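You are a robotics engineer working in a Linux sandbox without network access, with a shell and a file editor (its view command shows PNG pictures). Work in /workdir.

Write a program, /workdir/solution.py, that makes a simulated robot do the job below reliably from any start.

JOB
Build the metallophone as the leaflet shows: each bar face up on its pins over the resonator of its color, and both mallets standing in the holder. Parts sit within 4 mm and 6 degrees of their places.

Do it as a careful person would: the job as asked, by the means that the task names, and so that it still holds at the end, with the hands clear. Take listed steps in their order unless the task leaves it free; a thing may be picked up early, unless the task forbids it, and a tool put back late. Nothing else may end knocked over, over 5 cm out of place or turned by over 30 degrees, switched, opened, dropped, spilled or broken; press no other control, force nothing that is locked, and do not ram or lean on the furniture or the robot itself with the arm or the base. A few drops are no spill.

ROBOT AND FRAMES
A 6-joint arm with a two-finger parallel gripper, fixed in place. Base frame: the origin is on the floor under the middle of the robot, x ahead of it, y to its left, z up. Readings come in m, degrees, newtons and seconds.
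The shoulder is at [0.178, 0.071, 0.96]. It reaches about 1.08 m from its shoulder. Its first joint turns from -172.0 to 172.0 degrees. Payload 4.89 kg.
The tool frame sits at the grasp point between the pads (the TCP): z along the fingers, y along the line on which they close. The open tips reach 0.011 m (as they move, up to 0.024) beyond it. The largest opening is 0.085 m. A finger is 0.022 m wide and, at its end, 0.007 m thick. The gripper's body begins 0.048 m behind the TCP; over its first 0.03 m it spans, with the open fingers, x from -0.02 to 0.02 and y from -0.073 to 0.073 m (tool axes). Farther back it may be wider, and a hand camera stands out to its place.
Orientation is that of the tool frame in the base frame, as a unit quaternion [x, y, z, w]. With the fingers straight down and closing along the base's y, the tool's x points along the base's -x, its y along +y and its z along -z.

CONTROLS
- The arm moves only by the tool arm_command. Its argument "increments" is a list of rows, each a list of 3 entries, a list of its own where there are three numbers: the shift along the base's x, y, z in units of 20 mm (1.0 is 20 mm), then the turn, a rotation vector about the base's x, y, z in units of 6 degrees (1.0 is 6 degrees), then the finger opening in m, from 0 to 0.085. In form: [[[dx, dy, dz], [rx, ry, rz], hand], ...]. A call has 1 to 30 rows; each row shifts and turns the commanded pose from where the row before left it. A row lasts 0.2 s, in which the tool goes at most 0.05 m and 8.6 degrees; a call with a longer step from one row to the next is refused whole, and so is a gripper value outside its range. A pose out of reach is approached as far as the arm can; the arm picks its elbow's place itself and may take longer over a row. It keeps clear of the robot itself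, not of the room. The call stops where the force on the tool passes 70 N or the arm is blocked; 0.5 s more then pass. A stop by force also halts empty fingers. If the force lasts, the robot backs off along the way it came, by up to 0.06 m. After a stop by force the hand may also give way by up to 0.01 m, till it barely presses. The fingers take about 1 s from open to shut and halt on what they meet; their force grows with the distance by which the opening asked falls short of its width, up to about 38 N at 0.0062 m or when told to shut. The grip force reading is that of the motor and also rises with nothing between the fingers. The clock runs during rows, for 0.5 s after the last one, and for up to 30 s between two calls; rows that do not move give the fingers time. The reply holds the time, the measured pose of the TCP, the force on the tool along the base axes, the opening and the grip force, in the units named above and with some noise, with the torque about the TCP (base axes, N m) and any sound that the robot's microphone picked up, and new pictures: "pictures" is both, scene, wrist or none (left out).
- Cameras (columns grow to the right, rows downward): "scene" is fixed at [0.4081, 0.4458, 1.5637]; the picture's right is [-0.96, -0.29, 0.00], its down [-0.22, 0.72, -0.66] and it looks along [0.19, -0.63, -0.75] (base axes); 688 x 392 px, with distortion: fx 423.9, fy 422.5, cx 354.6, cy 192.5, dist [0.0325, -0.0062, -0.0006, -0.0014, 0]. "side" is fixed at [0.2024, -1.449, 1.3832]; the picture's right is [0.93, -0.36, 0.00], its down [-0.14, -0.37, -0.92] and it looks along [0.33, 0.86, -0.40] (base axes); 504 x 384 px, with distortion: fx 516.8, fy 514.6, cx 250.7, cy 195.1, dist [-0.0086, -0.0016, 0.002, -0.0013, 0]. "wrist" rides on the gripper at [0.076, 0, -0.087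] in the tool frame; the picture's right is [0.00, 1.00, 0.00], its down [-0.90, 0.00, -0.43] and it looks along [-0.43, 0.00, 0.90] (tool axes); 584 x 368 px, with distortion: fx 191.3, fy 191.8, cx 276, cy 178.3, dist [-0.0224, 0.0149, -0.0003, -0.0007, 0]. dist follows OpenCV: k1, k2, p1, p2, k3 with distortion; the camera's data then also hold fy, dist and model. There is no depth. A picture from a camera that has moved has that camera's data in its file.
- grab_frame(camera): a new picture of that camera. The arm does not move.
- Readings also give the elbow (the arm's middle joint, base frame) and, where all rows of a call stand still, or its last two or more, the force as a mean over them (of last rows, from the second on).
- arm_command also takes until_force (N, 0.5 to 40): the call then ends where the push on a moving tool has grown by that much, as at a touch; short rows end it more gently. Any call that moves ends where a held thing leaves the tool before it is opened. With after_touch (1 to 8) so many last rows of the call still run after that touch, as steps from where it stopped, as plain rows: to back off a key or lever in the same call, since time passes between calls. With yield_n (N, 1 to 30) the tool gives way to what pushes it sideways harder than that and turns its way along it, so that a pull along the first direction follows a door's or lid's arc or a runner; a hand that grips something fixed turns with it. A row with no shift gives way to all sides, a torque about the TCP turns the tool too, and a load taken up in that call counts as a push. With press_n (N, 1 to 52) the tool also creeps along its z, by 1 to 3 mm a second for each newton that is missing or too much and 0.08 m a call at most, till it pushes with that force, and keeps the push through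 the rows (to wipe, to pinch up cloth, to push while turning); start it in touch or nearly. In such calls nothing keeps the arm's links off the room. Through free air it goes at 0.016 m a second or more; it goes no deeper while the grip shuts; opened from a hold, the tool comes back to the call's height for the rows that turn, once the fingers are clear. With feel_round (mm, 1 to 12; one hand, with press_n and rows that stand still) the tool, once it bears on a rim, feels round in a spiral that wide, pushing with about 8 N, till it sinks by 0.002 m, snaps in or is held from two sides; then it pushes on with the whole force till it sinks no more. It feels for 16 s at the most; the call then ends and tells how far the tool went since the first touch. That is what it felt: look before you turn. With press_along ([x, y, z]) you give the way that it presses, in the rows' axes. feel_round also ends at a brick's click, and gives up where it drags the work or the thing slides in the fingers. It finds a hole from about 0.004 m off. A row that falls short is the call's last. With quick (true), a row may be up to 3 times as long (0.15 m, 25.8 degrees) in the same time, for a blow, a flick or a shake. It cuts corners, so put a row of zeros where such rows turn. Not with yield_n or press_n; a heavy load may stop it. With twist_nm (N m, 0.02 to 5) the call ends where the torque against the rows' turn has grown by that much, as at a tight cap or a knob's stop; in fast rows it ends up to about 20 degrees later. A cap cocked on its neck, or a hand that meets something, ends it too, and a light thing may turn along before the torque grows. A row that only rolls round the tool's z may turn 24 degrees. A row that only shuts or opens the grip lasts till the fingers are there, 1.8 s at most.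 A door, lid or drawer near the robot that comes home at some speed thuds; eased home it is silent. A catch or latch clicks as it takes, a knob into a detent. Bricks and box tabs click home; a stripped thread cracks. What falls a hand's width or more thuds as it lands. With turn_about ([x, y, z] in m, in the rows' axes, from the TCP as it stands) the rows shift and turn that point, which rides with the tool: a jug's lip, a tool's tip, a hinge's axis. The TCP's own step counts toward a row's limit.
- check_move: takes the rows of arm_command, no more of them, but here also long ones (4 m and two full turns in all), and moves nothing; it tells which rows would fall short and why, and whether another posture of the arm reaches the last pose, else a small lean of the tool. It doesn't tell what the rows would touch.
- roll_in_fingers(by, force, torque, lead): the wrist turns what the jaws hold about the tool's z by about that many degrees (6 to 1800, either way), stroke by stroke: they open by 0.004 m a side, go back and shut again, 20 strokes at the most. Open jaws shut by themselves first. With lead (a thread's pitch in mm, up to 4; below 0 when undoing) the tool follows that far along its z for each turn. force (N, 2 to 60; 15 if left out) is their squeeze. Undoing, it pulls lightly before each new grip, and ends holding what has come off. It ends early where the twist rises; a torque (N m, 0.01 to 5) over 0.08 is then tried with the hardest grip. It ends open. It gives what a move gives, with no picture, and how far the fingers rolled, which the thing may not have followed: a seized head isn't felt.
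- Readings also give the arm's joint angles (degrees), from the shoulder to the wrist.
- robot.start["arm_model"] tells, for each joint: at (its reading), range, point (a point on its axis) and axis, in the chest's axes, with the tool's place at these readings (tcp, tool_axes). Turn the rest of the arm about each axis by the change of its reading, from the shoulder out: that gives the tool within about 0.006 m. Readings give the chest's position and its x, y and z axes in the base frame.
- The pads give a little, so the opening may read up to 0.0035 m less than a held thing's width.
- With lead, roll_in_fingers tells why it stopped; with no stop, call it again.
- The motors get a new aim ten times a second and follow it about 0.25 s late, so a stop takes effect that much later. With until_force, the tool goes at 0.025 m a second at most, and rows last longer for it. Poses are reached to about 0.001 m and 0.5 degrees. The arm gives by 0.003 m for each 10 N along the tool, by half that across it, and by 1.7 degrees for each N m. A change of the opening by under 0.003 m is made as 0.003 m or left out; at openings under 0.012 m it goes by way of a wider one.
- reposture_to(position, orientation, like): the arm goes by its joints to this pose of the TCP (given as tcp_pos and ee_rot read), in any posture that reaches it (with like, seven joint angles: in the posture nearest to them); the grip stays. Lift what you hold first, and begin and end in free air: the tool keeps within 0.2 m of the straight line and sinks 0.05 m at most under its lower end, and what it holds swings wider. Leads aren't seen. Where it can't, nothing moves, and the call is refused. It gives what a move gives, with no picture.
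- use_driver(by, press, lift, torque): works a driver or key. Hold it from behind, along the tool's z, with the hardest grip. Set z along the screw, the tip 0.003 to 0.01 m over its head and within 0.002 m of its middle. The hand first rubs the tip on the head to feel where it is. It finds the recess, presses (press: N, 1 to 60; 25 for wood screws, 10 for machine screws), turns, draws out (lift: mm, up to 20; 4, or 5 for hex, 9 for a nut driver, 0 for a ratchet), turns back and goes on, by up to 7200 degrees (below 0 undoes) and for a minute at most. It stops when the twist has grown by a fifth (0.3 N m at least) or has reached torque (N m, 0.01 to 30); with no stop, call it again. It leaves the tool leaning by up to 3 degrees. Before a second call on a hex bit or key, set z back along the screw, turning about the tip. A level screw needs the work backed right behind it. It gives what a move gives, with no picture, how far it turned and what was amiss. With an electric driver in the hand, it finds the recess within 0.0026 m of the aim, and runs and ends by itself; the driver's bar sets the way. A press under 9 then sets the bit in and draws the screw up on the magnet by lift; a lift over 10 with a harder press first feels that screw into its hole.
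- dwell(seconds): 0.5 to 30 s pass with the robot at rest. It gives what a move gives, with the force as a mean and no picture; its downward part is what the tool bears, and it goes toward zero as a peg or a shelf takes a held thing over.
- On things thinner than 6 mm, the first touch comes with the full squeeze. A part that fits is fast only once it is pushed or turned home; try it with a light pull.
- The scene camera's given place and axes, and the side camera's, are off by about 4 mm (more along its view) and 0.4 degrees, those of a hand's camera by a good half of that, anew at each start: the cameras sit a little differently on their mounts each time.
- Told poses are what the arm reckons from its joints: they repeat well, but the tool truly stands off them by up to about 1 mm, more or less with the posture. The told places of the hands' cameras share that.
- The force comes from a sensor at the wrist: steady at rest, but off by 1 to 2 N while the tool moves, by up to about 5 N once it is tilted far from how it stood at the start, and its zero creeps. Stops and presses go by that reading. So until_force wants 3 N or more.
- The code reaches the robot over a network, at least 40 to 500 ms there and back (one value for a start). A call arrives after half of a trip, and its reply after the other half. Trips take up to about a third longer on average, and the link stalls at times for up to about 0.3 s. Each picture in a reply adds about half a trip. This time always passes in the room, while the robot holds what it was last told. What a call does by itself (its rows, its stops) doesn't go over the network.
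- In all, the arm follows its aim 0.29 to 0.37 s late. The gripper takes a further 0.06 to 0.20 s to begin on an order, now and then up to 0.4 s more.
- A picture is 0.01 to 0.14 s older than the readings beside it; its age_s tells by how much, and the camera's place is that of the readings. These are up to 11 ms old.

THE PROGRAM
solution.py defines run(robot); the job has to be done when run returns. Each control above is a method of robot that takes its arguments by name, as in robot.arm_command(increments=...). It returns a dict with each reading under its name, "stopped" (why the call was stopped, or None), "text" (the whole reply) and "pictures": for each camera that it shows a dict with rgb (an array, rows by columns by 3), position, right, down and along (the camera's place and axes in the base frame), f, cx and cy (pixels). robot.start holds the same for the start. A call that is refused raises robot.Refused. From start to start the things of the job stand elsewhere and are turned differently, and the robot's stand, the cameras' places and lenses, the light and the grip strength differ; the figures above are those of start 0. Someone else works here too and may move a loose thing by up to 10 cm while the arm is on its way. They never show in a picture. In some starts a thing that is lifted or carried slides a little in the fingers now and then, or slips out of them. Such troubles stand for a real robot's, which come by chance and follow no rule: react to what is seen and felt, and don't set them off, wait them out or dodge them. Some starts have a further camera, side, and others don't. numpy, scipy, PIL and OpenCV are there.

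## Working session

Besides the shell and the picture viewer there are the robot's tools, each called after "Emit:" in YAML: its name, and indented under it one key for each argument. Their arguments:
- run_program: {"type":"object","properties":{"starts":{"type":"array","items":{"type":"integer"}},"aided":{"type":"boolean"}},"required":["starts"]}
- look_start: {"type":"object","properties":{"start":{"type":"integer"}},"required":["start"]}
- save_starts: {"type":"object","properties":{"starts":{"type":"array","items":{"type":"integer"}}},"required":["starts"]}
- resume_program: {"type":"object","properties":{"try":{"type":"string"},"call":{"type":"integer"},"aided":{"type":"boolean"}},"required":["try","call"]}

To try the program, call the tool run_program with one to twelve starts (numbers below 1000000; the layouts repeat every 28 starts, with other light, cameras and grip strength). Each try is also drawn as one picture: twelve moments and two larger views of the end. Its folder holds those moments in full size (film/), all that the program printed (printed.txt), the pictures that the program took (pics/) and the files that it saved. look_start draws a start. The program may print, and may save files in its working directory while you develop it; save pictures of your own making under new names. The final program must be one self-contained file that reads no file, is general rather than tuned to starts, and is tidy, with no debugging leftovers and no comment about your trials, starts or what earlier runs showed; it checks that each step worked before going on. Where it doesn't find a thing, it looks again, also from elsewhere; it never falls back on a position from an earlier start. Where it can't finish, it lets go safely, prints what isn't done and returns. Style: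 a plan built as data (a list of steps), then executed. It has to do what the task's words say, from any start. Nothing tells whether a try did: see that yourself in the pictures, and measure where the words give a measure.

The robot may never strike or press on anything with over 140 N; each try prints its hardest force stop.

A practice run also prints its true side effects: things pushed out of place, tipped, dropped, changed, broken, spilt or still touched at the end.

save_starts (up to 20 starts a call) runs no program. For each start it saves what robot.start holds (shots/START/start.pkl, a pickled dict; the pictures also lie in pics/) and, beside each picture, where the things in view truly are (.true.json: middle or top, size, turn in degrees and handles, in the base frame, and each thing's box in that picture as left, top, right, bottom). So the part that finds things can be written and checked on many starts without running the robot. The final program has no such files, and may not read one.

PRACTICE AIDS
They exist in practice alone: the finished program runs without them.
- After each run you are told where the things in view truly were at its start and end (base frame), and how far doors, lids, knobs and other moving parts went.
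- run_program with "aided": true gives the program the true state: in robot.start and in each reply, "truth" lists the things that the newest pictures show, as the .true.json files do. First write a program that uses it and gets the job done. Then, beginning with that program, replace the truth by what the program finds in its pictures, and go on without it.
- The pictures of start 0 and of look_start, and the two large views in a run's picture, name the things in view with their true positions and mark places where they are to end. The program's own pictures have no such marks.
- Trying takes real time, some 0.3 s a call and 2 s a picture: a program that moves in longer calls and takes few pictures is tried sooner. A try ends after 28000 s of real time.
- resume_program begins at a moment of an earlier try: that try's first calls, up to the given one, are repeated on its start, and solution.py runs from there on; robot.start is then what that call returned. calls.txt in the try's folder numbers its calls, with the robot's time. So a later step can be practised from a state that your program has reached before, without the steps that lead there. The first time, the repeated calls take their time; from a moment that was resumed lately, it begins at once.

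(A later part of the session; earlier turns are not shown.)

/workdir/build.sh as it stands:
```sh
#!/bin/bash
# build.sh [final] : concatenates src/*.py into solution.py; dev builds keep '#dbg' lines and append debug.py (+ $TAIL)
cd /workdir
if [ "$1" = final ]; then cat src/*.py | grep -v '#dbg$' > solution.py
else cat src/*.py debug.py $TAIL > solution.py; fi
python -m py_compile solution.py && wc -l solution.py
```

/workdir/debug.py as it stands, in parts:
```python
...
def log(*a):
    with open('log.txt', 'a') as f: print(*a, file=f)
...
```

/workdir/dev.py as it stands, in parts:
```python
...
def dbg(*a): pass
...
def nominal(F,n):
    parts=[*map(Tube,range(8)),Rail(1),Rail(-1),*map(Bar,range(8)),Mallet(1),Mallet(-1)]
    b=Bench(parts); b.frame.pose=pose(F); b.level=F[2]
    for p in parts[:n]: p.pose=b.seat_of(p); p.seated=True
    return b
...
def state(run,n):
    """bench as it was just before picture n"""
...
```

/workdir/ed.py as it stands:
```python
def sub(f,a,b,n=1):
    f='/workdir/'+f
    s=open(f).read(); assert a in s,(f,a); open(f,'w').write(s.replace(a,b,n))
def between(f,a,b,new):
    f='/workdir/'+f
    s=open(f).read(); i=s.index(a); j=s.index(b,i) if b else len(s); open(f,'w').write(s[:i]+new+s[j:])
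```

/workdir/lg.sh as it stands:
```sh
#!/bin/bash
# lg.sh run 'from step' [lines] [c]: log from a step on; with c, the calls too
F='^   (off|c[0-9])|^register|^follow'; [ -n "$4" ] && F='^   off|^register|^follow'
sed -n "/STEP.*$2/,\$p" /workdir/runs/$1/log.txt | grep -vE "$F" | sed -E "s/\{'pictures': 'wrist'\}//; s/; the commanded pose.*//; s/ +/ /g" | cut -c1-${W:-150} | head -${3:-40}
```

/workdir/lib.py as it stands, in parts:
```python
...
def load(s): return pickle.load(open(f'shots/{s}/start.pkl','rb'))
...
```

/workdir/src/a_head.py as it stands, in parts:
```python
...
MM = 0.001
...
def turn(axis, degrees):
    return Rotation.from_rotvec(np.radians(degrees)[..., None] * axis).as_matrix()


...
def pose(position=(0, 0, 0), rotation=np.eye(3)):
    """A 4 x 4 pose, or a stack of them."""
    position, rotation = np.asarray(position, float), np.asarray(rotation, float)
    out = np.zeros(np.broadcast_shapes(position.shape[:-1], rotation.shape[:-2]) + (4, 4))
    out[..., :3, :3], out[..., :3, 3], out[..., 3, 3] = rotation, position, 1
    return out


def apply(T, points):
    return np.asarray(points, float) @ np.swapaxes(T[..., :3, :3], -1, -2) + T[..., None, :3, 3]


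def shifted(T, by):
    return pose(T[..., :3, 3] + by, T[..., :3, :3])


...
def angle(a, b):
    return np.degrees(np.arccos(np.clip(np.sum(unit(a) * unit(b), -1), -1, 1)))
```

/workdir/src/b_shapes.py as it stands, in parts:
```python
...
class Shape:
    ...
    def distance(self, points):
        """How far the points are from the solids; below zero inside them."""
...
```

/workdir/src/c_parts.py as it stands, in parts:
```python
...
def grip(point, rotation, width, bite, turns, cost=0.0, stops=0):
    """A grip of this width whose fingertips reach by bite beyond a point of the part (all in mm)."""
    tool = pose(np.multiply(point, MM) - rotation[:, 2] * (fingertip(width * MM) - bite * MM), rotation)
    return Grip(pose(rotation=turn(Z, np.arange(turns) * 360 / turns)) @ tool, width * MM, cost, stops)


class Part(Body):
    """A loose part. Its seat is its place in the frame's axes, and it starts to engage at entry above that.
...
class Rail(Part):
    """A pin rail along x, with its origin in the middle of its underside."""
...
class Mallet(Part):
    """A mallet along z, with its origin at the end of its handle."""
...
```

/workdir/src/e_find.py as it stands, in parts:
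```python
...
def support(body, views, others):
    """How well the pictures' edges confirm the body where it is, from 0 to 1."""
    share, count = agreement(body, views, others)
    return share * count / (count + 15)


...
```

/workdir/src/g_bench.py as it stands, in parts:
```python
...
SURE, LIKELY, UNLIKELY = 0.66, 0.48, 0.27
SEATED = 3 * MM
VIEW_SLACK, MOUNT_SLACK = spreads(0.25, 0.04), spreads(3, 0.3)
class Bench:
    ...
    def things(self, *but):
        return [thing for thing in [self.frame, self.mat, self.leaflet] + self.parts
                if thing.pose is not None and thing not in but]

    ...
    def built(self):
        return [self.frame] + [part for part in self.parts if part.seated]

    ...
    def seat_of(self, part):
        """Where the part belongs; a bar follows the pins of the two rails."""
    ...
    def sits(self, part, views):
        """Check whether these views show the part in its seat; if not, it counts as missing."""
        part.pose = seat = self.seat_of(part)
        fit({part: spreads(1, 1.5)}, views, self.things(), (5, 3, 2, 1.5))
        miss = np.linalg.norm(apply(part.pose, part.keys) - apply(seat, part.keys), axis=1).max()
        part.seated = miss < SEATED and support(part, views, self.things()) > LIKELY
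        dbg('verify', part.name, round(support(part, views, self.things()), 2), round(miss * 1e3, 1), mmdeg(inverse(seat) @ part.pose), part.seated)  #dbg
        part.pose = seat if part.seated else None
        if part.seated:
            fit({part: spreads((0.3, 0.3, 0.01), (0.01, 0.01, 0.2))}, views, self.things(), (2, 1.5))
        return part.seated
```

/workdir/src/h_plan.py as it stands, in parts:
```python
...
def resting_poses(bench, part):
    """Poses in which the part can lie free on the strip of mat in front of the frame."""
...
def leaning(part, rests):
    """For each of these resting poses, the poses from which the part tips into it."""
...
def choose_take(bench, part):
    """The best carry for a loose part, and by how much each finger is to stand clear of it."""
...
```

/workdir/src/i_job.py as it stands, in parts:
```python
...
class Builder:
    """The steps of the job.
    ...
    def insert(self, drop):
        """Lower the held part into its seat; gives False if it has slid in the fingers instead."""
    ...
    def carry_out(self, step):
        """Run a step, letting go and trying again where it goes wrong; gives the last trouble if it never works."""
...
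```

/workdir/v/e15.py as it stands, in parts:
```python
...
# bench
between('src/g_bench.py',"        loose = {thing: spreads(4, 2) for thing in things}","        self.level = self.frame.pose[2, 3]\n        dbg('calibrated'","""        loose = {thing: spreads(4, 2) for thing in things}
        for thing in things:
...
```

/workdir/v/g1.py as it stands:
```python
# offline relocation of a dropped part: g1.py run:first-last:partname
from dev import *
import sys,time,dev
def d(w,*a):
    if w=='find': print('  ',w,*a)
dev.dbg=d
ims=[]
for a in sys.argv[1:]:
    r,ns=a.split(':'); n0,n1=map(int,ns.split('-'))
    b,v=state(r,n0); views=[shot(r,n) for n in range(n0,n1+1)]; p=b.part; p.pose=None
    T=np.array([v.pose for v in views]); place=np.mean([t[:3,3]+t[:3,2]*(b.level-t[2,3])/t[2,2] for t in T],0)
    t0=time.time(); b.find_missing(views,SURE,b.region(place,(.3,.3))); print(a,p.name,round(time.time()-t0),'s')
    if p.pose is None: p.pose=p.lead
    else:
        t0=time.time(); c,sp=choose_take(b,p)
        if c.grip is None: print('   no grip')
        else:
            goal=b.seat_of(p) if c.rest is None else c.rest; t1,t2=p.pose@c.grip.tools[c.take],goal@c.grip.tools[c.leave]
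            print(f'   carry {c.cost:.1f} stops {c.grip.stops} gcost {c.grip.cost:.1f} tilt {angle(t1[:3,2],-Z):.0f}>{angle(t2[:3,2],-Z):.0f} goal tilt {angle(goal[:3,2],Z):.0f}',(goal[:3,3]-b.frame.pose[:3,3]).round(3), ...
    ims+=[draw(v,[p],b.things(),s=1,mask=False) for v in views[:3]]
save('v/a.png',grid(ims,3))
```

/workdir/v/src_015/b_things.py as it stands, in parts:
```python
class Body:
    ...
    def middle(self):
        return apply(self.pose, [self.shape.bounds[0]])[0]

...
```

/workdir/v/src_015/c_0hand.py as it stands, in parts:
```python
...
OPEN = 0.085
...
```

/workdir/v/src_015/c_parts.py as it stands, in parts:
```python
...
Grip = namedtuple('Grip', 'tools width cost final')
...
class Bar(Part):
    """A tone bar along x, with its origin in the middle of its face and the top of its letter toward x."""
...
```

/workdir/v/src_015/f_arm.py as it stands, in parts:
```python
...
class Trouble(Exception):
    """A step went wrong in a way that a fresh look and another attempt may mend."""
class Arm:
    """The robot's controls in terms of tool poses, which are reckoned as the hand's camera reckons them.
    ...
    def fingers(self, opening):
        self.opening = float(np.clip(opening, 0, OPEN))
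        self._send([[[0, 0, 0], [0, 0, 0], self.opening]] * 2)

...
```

```bash
cd /workdir && export OMP_NUM_THREADS=1 && cat > v/p2.py <<'E'
# planner on random face-down bars
from dev import *
import time,sys
def run(seed):
    rg=np.random.default_rng(seed)
    off=[(0,0),(.05,.1),(.1,.15),(.05,.2),(0,.05),(.1,.1),(0,.2),(.05,.05)][seed%8]
    F=np.array([.75+off[0],-.252+off[1],.749]); k=int(rg.integers(8)); b=nominal(F,10+k)
    b.mat.pose=pose(F+[-.062,-.018,0],turn(Z,90)); 
    b0,_=state('015_start47',77); b.leaflet.pose=shifted(b0.leaflet.pose,F-b0.frame.pose[:3,3])
    p=b.parts[10+k]
    while True:
        p.pose=pose(F+[rg.uniform(-.22,.12),rg.uniform(-.4,.4),0],turn(Z,rg.uniform(0,360))@turn(X,180))
        if min(t.distance(apply(p.pose,p.shape.skin)).min() for t in b.things(p,b.mat))>.003 and b.frame.distance(p.middle[None])[0]>.02: break
    out=f'{seed} {off} {p.name} at {((p.middle-F)*1e3).round()[:2]} yaw {np.degrees(np.arctan2(p.pose[1,0],p.pose[0,0]))%180:.0f}: '; t0=time.time()
    for i in range(4):
        c,sp=choose_take(b,p)
        if c.grip is None: out+='INFEASIBLE'; break
        goal=b.seat_of(p) if c.rest is None else c.rest; t1,t2=p.pose@c.grip.tools[c.take],goal@c.grip.tools[c.leave]
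        out+=f'| {c.cost:.1f} s{c.grip.stops} t{angle(t1[:3,2],-Z):.0f}>{angle(t2[:3,2],-Z):.0f} lean{angle(goal[:3,2],Z):.0f} '
        if c.rest is None: break
        R=resting_poses(b,p); L=leaning(p,R); p.pose=R[np.abs(L-c.rest).sum((2,3)).min(1).argmin()]
    print(out,f'{time.time()-t0:.0f}s',flush=True)
from multiprocessing import Pool
with Pool(2) as p: p.map(run,range(int(sys.argv[1]),int(sys.argv[2])),1)
E
python v/p2.py 0 24
```

```text
1 (0.05, 0.1) F bar at [ 103. -285.] yaw 162: | 14.0 s2 t40>80 lean60 | 2.1 s0 t0>0 lean0  9s
0 (0, 0) B bar at [-128. -367.] yaw 6: | 10.8 s1 t50>70 lean60 | 1.8 s0 t0>0 lean0  14s
2 (0.1, 0.15) B bar at [-119.  251.] yaw 33: | 11.0 s1 t50>70 lean60 | 1.8 s0 t0>0 lean0  13s
3 (0.05, 0.2) B bar at [-139.  241.] yaw 30: | 11.1 s1 t50>70 lean60 | 1.8 s0 t0>0 lean0  14s
4 (0, 0.05) A bar at [-46. 381.] yaw 29: | 11.1 s1 t50>70 lean60 | 1.8 s0 t0>0 lean0  13s
6 (0, 0.2) F bar at [-202.  280.] yaw 3: | 10.5 s1 t35>85 lean60 | 2.1 s0 t0>0 lean0  12s
5 (0.1, 0.1) A bar at [-202.  -93.] yaw 147: | 15.6 s2 t0>0 lean180 | 11.2 s1 t45>75 lean60 | 1.8 s0 t0>0 lean0  25s
7 (0.05, 0.05) high C bar at [-118.  299.] yaw 2: | 11.0 s1 t35>85 lean60 | 1.8 s0 t0>0 lean0  14s
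9 (0.05, 0.1) F bar at [-122.   83.] yaw 100: | 10.7 s1 t60>60 lean60 | 1.8 s0 t0>0 lean0  8s
8 (0, 0) A bar at [ 116. -145.] yaw 104: | 17.2 s2 t12>12 lean180 | 11.1 s1 t35>85 lean60 | 1.9 s0 t0>0 lean0  22s
10 (0.1, 0.15) B bar at [-149.  263.] yaw 54: | 10.8 s1 t50>70 lean60 | 1.8 s0 t0>0 lean0  14s
12 (0, 0.05) G bar at [ 102. -249.] yaw 65: INFEASIBLE 1s
11 (0.05, 0.2) D bar at [-170.  343.] yaw 25: | 11.0 s1 t35>85 lean60 | 2.1 s0 t0>0 lean0  10s
14 (0, 0.2) D bar at [  34. -349.] yaw 53: | 10.6 s1 t55>65 lean60 | 1.8 s0 t0>0 lean0  10s
13 (0.1, 0.1) high C bar at [-194.  357.] yaw 41: | 10.8 s1 t50>70 lean60 | 1.7 s0 t0>0 lean0  14s
15 (0.05, 0.05) high C bar at [ 46. 275.] yaw 20: | 11.7 s1 t30>90 lean60 | 1.8 s0 t0>0 lean0  14s
16 (0, 0) G bar at [ -74. -325.] yaw 125: | 11.1 s1 t35>85 lean60 | 2.0 s0 t0>0 lean0  12s
18 (0.1, 0.15) high C bar at [ 82. 359.] yaw 9: | 13.1 s2 t40>80 lean60 | 1.9 s0 t0>0 lean0  10s
17 (0.05, 0.1) A bar at [-165.   46.] yaw 133: | 11.1 s1 t50>70 lean60 | 1.8 s0 t0>0 lean0  14s
19 (0.05, 0.2) G bar at [-114.  175.] yaw 101: | 10.6 s1 t60>60 lean60 | 1.8 s0 t0>0 lean0  12s
20 (0, 0.05) high C bar at [ -63. -303.] yaw 8: | 10.7 s1 t50>70 lean60 | 1.7 s0 t0>0 lean0  16s
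21 (0.1, 0.1) E bar at [ -6. 385.] yaw 152: | 11.0 s1 t50>70 lean60 | 1.8 s0 t0>0 lean0  11s
23 (0.05, 0.05) low C bar at [  -2. -297.] yaw 41: | 10.0 s1 t55>65 lean60 | 1.1 s0 t0>0 lean0  8s
22 (0, 0.2) B bar at [-152. -329.] yaw 55: | 10.6 s1 t55>65 lean60 | 1.8 s0 t0>0 lean0  16s
```

```bash
cd /workdir
cat > v/mk.py <<'E'
# mk.py run picN [lost] : writes v/tail.py that restores the bench as it was at that picture and goes on with the plan
import sys,pickle,base64
r,n=sys.argv[1],int(sys.argv[2]); lost='lost' in sys.argv
c=pickle.load(open(f'runs/{r}/shot_{n:03d}_{n}.pkl','rb')); s=c['state']
D=dict(poses={k:v.tolist() for k,v in s['poses'].items()},seated=s['seated'],level=float(s['level']),mount=c['mount'].tolist(),part=s['part'])
open('v/tail.py','w').write(f'''
def restore(robot):
    D={D!r}
    parts = [*map(Tube, range(8)), Rail(1), Rail(-1), *map(Bar, range(8)), Mallet(1), Mallet(-1)]
    B = Builder(robot, parts); b=B.bench; b.level=D['level']; B.arm.mount[:]=D['mount']
    for t in [b.frame,b.mat,b.leaflet]+parts: t.pose=np.array(D['poses'][t.name]) if t.name in D['poses'] else None
    for p in parts: p.seated=p.placed=p.name in D['seated']
    return B,parts
def run(robot):
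    builder,parts=restore(robot)
    plan = [(f'fit the {{part.name}}', partial(builder.install, part)) for part in parts if not part.seated]
    plan += [('inspect the instrument', builder.inspect)]
    for number, (name, step) in enumerate(plan):
        dbg('STEP', name)
        problem = builder.carry_out(step)
        if problem:
            print(f'Could not {{name}}: {{problem}}.')
            return
    print('The metallophone is built.')
''')
E
python v/mk.py 015_start47 77 && grep -n '^ *24[0-3]' runs/015_start47/calls.txt | cut -c1-160; echo 'ATTEMPTS = 4' >> v/tail.py; TAIL=v/tail.py ./build.sh
```

```text
240:240 552.7 s arm_command
241:241 555.2 s arm_command
242:242 556.2 s arm_command
243:243 558.8 s arm_command
1890 solution.py
```

Emit:
resume_program:
  try: "015_start47"
  call: 242

```text
start 47: the program ran to its end; ended at 895 s after 134 calls; force stops 0; side effects: none; picture: runs/016_start47/film.png
truly, at the start (base frame, m): pin rail middle [0.66, -0.12, 0.765], turned -90.0 degrees; pin rail middle [0.715, -0.12, 0.765], turned -90.0 degrees; low c tone bar middle [0.818, 0.21, 0.76], turned -90.0 degrees; red resonator middle [0.828, -0.416, 0.788], turned -90.0 degrees; d tone bar middle [0.65, 0.21, 0.76], turned -90.0 degrees; orange resonator middle [0.765, -0.459, 0.784], turned -61.0 degrees; e tone bar middle [0.93, 0.21, 0.76], turned -90.0 degrees; yellow resonator middle [0.837, -0.543, 0.78], turned -70.0 degrees; f tone bar middle [0.706, 0.21, 0.76], turned -90.0 degrees; green resonator middle [0.768, -0.356, 0.778], turned -90.0 degrees; g tone bar middle [0.616, -0.473, 0.751], turned -90.0 degrees; blue resonator middle [0.768, -0.536, 0.775], turned -90.0 degrees; a tone bar middle [0.874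, 0.21, 0.76], turned -90.0 degrees; purple resonator middle [0.828, -0.476, 0.772], turned -90.0 degrees; b tone bar middle [0.762, 0.21, 0.76], turned -90.0 degrees; pink resonator middle [0.705, -0.346, 0.769], turned -123.0 degrees
truly, at the end (base frame, m): pin rail middle [0.804, -0.102, 0.841], turned -87.0 degrees; pin rail middle [0.896, -0.102, 0.841], turned -93.0 degrees; low c tone bar middle [0.85, 0.037, 0.846], turned 0.0 degrees; red resonator middle [0.851, 0.038, 0.798], turned -50.0 degrees; d tone bar middle [0.85, -0.003, 0.846], turned 0.0 degrees; orange resonator middle [0.85, -0.003, 0.802], turned -33.0 degrees; e tone bar middle [0.85, -0.043, 0.846], turned 0.0 degrees; yellow resonator middle [0.85, -0.043, 0.806], turned -124.0 degrees; f tone bar middle [0.85, -0.082, 0.846], turned 0.0 degrees; green resonator middle [0.85, -0.082, 0.808], turned -70.0 degrees; g tone bar middle [0.85, -0.122, 0.846], turned 0.0 degrees; blue resonator middle [0.85, -0.122, 0.811], turned -112.0 degrees; a tone bar middle [0.85, -0.162, 0.846], turned 0.0 degrees; purple resonator middle [0.85, -0.162, 0.814], turned 172.0 degrees; b tone bar middle [0.85, -0.202, 0.846], turned 0.0 degrees; pink resonator middle [0.85, -0.202, 0.817], turned -115.0 degrees
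The metallophone is built.
```

```bash
cd /workdir; W=175 ./lg.sh 016_start47 'G bar' 120
```

```text
STEP fit the G bar
verify G bar 0.25 2.4 [-0.73 -0.08 0.91 1.08 1.65 -0.02] False
find G bar 0.5 [-225.6 -2.7 13.6] 90.0
find G bar 0.91 [-143.6 -185.1 3.7] 178.0
carry G bar 11.13 0 1 True 0.0015 [ 78.98 -0. -23.8 83.12 -0. -159.66]
measure G bar [0.79 0.79] [ 1.2 0.3 -0.2 -0.84 -0.1 -0.03]
verify G bar 0.22 2.8 [-0.97 0.05 1.37 1.06 1.45 0.12] False
find G bar 0.89 [-145.4 -78.4 4.4] 0.0
carry G bar 1.72 0 0 False 0.0015 [ 0. 0. 16.03 0. 180. 0. ]
measure G bar [0.86 1.03] [ 0.57 0.25 -0.21 -0. 0. -0.09]
watch [0.84 0.76 0.76 0.76 0.76 0.75] [-0.21 0.12 -0.01 -0.01 0.02 0.01] keys [[-0.0, -0.4, 40.6], [-0.0, -0.6, 40.6]]
watch [0.86 0.78 0.78 0.78 0.78 0.78] [-0.03 -0.02 -0.01 0. 0.02 0.01] keys [[-0.9, 0.1, 22.1], [-0.9, -0.1, 22.0]]
insert -14.3 aim [0. 0.] at [ 0.3 -0. ] sight [ 0.6 0. -0.8] 1.7 1.5
verify G bar 0.79 0.3 [ 0.05 -0.09 0.2 0.09 0.04 -0.19] True
STEP fit the A bar
carry A bar 1.36 0 0 False 0.0015 [ 0. 0. 16.03 0. 180. 0. ]
measure A bar [0.87 1.04] [ 1.06 0.16 0.4 -0. 0. -0.02]
watch [0.82 0.75 0.74 0.74 0.74 0.74] [-0.42 0.1 -0.02 -0.01 -0.01 -0.01] keys [[0.4, 0.6, 41.4], [0.4, 0.3, 41.4]]
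watch [0.86 0.77 0.77 0.77 0.77 0.77] [-0.01 0.01 -0.02 0. -0. -0. ] keys [[0.5, 0.6, 22.1], [0.5, 0.3, 22.1]]
insert -14.7 aim [0. 0.] at [ 0.1 -0.5] sight [ 0.6 -0. -0.8] 1.3 1.5
verify A bar 0.81 0.6 [-0.23 -0.32 0.04 0.03 0.15 -0.27] True
STEP fit the B bar
carry B bar 1.37 0 0 False 0.0015 [ 0. 0. 16.03 0. 180. 0. ]
measure B bar [0.87 1.03] [ 0.26 0.1 0.47 -0. -0. -0. ]
watch [0.81 0.74 0.72 0.73 0.74 0.73] [-0.52 0.09 0.01 -0.01 0.01 -0.01] keys [[0.1, 0.1, 40.9], [0.1, -0.3, 40.8]]
watch [0.81 0.73 0.74 0.73 0.73 0.73] [-0.02 0.01 0.02 -0. 0.02 -0. ] keys [[0.0, 0.1, 22.2], [0.0, -0.3, 22.1]]
insert -13.7 aim [0. 0.] at [ 0.3 -0.4] sight [ 0.6 -0. -0.8] 2.3 1.5
verify B bar 0.79 0.7 [ 0.2 -0.27 -0.2 -0.23 -0.01 -0.44] True
STEP fit the high C bar
carry high C bar 1.08 0 0 False 0.0015 [ 0. 0. 16.03 0. 180. 0. ]
measure high C bar [0.83 0.99] [ 0.41 0.23 -0.14 -0. 0. 0.05]
TROUBLE the arm stopped on its way (stopped in row 6: the held thing left the tool
verify high C bar 0.43 2.1 [ 0.99 -1.04 -0.38 -0.98 0.9 1.03] False
find high C bar 0.98 [-146.3 -348.3 10.1] 0.0
carry high C bar 1.1 0 0 False 0.0015 [ 0. 0. 16.03 0. 180. 0. ]
measure high C bar [0.83 1. ] [ 0.58 -0.08 -0.13 -0. -0. 0.08]
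watch [0.77 0.7 0.7 0.7 0.7 0.68] [-0.5 0.11 -0.01 -0.01 -0.01 0.07] keys [[1.2, -0.3, 41.4], [1.2, -0.9, 41.2]]
watch [0.82 0.74 0.74 0.73 0.73 0.73] [-0.02 -0.01 -0.01 0. -0.01 0.05] keys [[-0.1, -1.0, 22.3], [-0.1, -1.0, 22.1]]
insert -14.4 aim [0. 0.] at [ 0.8 -0.1] sight [ 0.6 0. -0.8] 1.6 1.5
verify high C bar 0.75 0.7 [ 0.45 -0.21 -0.28 -0.07 -0.22 0.1 ] True
STEP fit the far mallet
carry far mallet 6.8 2 1 False 0.005 [-20.48 0. 95.49 0. 105. 0. ]
measure far mallet [0.74 0.89] [-0.18 -0.4 0.32 0.01 0. -0. ]
watch [0.53] [ 0.65 -0.11 0.11 0.02 0.02 -0.03] keys [[1.7, 0.5, 70.3]]
watch [0.56] [ 0.41 -0.04 0.08 0.01 0.01 -0.02] keys [[-0.3, 0.3, 51.0]]
insert -0.7 aim [0. 0.] at [-0.5 0.5] sight [ 0.9 0.2 -0.4] 45.3 5.0
insert -0.8 aim [0.9 0.3] at [0.5 0.6] sight [ 0.9 0.2 -0.4] 45.2 5.0
insert -0.9 aim [1.6 0.2] at [1. 0.2] sight [ 0.9 0.2 -0.4] 45.1 5.0
insert -0.7 aim [-0.3 -0.4] at [0.2 0. ] sight [ 0.9 0.2 -0.4] 45.3 5.0
insert -0.8 aim [2.3 0.6] at [2.4 0.7] sight [ 0.9 0.2 -0.4] 45.2 5.0
insert -0.5 aim [-0.9 -0.5] at [-0.2 0.4] sight [ 0.9 0.2 -0.4] 45.5 5.0
insert -0.5 aim [-0.8 -0.7] at [-0. -0.1] sight [ 0.9 0.2 -0.4] 45.5 5.0
insert -0.6 aim [-1.3 -0.4] at [-0.2 -0.6] sight [ 0.9 0.2 -0.4] 45.4 5.0
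watch [0.56] [ 0.19 -0.03 0.03 0. 0.01 -0.01] keys [[-0.0, -0.1, 51.8]]
insert -0.7 aim [0. 0.] at [-0.1 -0.1] sight [ 0.9 0.2 -0.4] 45.3 5.0
insert -1.0 aim [1.2 0.4] at [1.1 0.3] sight [ 0.9 0.2 -0.4] 45.0 5.0
insert -1.1 aim [2.5 0.6] at [2.4 0.6] sight [ 0.9 0.2 -0.4] 44.9 5.0
insert -0.9 aim [-1.2 -0.4] at [-1.2 -0.5] sight [ 0.9 0.2 -0.4] 45.1 5.0
insert -29.0 aim [3.6 1.1] at [3.2 0.9] sight [ 0.9 0.2 -0.4] 17.0 5.0
verify far mallet 0.64 0.6 [-0.17 -0.56 0. -0.48 -1.52 -0. ] True
STEP fit the near mallet
carry near mallet 5.4 0 1 False 0.0015 [-20.75 0. 97.55 0. 110. 0. ]
measure near mallet [0.77 0.92] [-0.34 -0.4 0.83 0.06 -0.03 0. ]
watch [0.58] [ 0.05 -0.19 -0.08 0.03 0. -0.02] keys [[-1.6, -0.7, 70.8]]
watch [0.61] [ 0.02 -0.03 -0.01 0. 0. -0. ] keys [[-0.4, -0.4, 51.6]]
insert -44.9 aim [0. 0.] at [-0.6 0.1] sight [ 0.9 0.2 -0.4] 1.1 1.5
verify near mallet 0.57 0.6 [-0.18 -0.59 0.17 0.24 -1.76 -0. ] True
STEP inspect the instrument
verify low C bar 0.78 0.4 [-0.18 -0.12 -0.12 1.35 0.01 0.27] True
verify D bar 0.84 0.7 [-0.15 -0.61 0.11 0.7 0.01 -0.15] True
verify E bar 0.8 0.6 [-0.17 -0.46 0.11 -0.68 0.09 -0.03] True
verify F bar 0.76 0.4 [ 0.38 0.18 0.11 -0.33 0.08 0. ] True
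verify G bar 0.74 0.3 [-0.02 0.18 0.25 -1.13 0.05 -0.16] True
verify A bar 0.84 0.7 [-0.39 -0.29 -0.02 -1.21 -0.02 -0.21] True
verify B bar 0.82 0.7 [-0.07 -0.26 -0.05 -0.89 0.06 -0.46] True
verify high C bar 0.76 0.4 [-0.04 -0.1 0.13 -1.35 0.03 0.17] True
verify far mallet 0.78 1.4 [ 0.76 -0.98 -0.57 -1.4 0.85 -0. ] True
verify near mallet 0.7 0.9 [ 0.27 -0.67 -0.55 -0.27 -0.55 0. ] True
```

View /workdir/runs/016_start47/film.png

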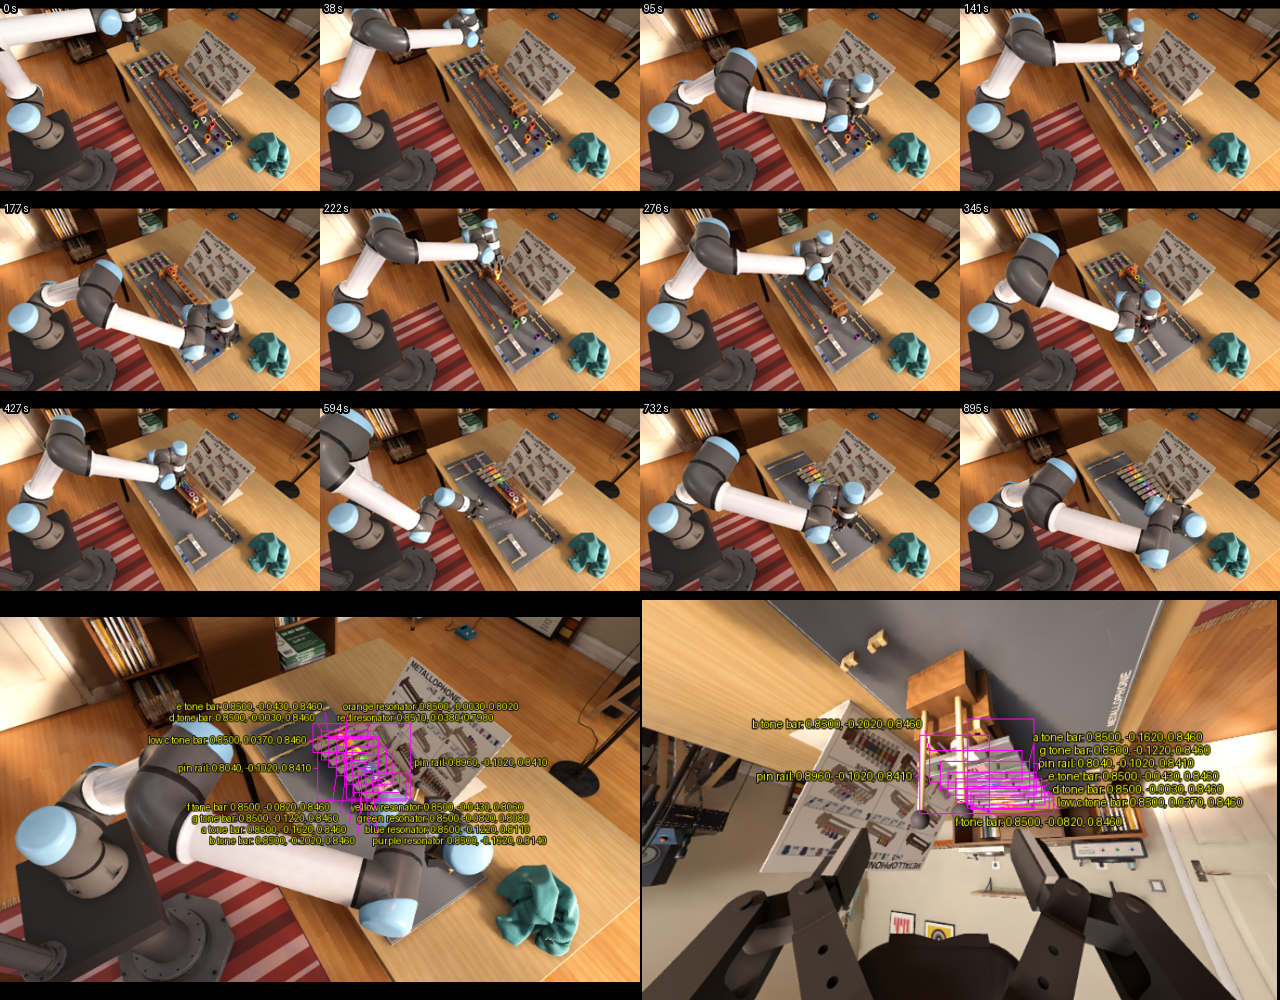

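```bash
cd /workdir && python - <<'E'
import glob,re,collections,numpy as np
D=collections.defaultdict(list)
for f in glob.glob('runs/01[4-9]_*/log.txt'):
    for l in open(f):
        m=re.match(r'verify (.*?) (\d\.\d+) (\d+\.\d+) .* (True|False)',l)
        if m: D[(m.group(1).split()[-1],m.group(4))].append((float(m.group(2)),float(m.group(3))))
for k in sorted(D):
    a=np.array(D[k]); s=np.sort(a[:,0])
    print(k,len(a),'lowest' if k[1]=='True' else 'highest',s[:8] if k[1]=='True' else s[::-1][:8],'median',np.median(s),'max miss',a[:,1].max())
E
```

```text
('bar', 'False') 25 highest [0.43 0.42 0.31 0.3  0.28 0.27 0.27 0.26] median 0.22 max miss 3.4
('bar', 'True') 94 lowest [0.72 0.74 0.75 0.75 0.76 0.76 0.76 0.77] median 0.82 max miss 1.2
('mallet', 'False') 61 highest [0.55 0.53 0.51 0.47 0.42 0.41 0.41 0.4 ] median 0.27 max miss 1.8
('mallet', 'True') 8 lowest [0.57 0.6  0.62 0.64 0.64 0.69 0.7  0.78] median 0.64 max miss 1.4
('rail', 'False') 2 highest [0.23 0.2 ] median 0.21500000000000002 max miss 2.5
('rail', 'True') 22 lowest [0.81 0.81 0.84 0.84 0.84 0.84 0.85 0.86] median 0.87 max miss 2.2
('resonator', 'False') 8 highest [0.45 0.29 0.28 0.27 0.25 0.24 0.03 0.  ] median 0.26 max miss 2.4
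('resonator', 'True') 88 lowest [0.52 0.54 0.61 0.62 0.64 0.7  0.7  0.71] median 0.75 max miss 2.8
```

```bash
cd /workdir && python - <<'E'
import sys; sys.path.insert(0,'/workdir')
from ed import *
sub('src/g_bench.py',"part.seated = miss < SEATED and support(part, views, self.things()) > LIKELY","part.seated = miss < SEATED and support(part, views, self.things()) > (LIKELY if part.placed else SURE)")
sub('src/g_bench.py',"SEATED = 3 * MM","SEATED = 4 * MM")
E
cat > v/drop.py <<'E'

# dev only: lets each part go once somewhere on its first carry, and skips parts that cannot be recovered
ATTEMPTS = 4
_DROP = dict(armed=False, done=set(), rng=None, share=SHARE)
_send0, _bring0 = Arm._send, Builder.bring
def _send(self, rows, **o):
    if _DROP['armed']:
        _DROP['armed'] = False
        k = int(_DROP['rng'].integers(len(rows) // 3, len(rows)))
        log('DROP at row', k, 'of', len(rows))
        rows = [r if i < k else [r[0], r[1], min(self.width + 0.01, OPEN)] for i, r in enumerate(rows[:k + 4])]
        rows += [[[0, 0, 0], [0, 0, 0], rows[-1][2]]] * 2
        _send0(self, rows); self.fingers(0); self.aim = self.pose
        raise Trouble('dropped on purpose')
    return _send0(self, rows, **o)
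def _bring(self, goal, carry):
    if self.part.name not in _DROP['done']:
        _DROP['done'].add(self.part.name); _DROP['armed'] = _DROP['rng'].random() < _DROP['share'][type(self.part).__name__]
    return _bring0(self, goal, carry)
Arm._send, Builder.bring = _send, _bring
def run(robot):
    _DROP['rng'] = np.random.default_rng(int(np.sum(robot.start['pictures']['wrist']['rgb'][::9, ::9])))
    parts = [*map(Tube, range(8)), Rail(1), Rail(-1), *map(Bar, range(8)), Mallet(1), Mallet(-1)]
    builder = Builder(robot, parts); bad = []
    if builder.carry_out(builder.survey): return print('survey failed')
    for part in list(parts):
        dbg('STEP', 'fit the', part.name)
        problem = builder.carry_out(partial(builder.install, part))
        if problem:
            bad.append(f'{part.name}: {problem}'); log('GIVEN UP', part.name)
            if isinstance(part, Rail) or len(bad) > 3: break
            parts.remove(part); builder.part = builder.source = None
    print(bad)
E
(echo "SHARE=dict(Tube=.6,Rail=.5,Bar=.6,Mallet=1)"; cat v/drop.py) > v/tail.py; TAIL=v/tail.py ./build.sh
```

```text
1904 solution.py
```

```bash
cd /workdir && ls && wc -l src/*.py solution.py
```

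```text
__pycache__
base.py
build.sh
calib.py
debug.py
dev.py
ed.py
lg.sh
lib.py
oracle.py
pics
runs
shots
show.sh
solution.py
src
start0
up.py
v
    78 src/a_head.py
   129 src/b_shapes.py
    94 src/b_things.py
    95 src/c_0hand.py
   170 src/c_parts.py
   234 src/d_vision.py
   228 src/e_find.py
    87 src/f_arm.py
   199 src/g_bench.py
   190 src/h_plan.py
   344 src/i_job.py
  1904 solution.py
  3752 total
```

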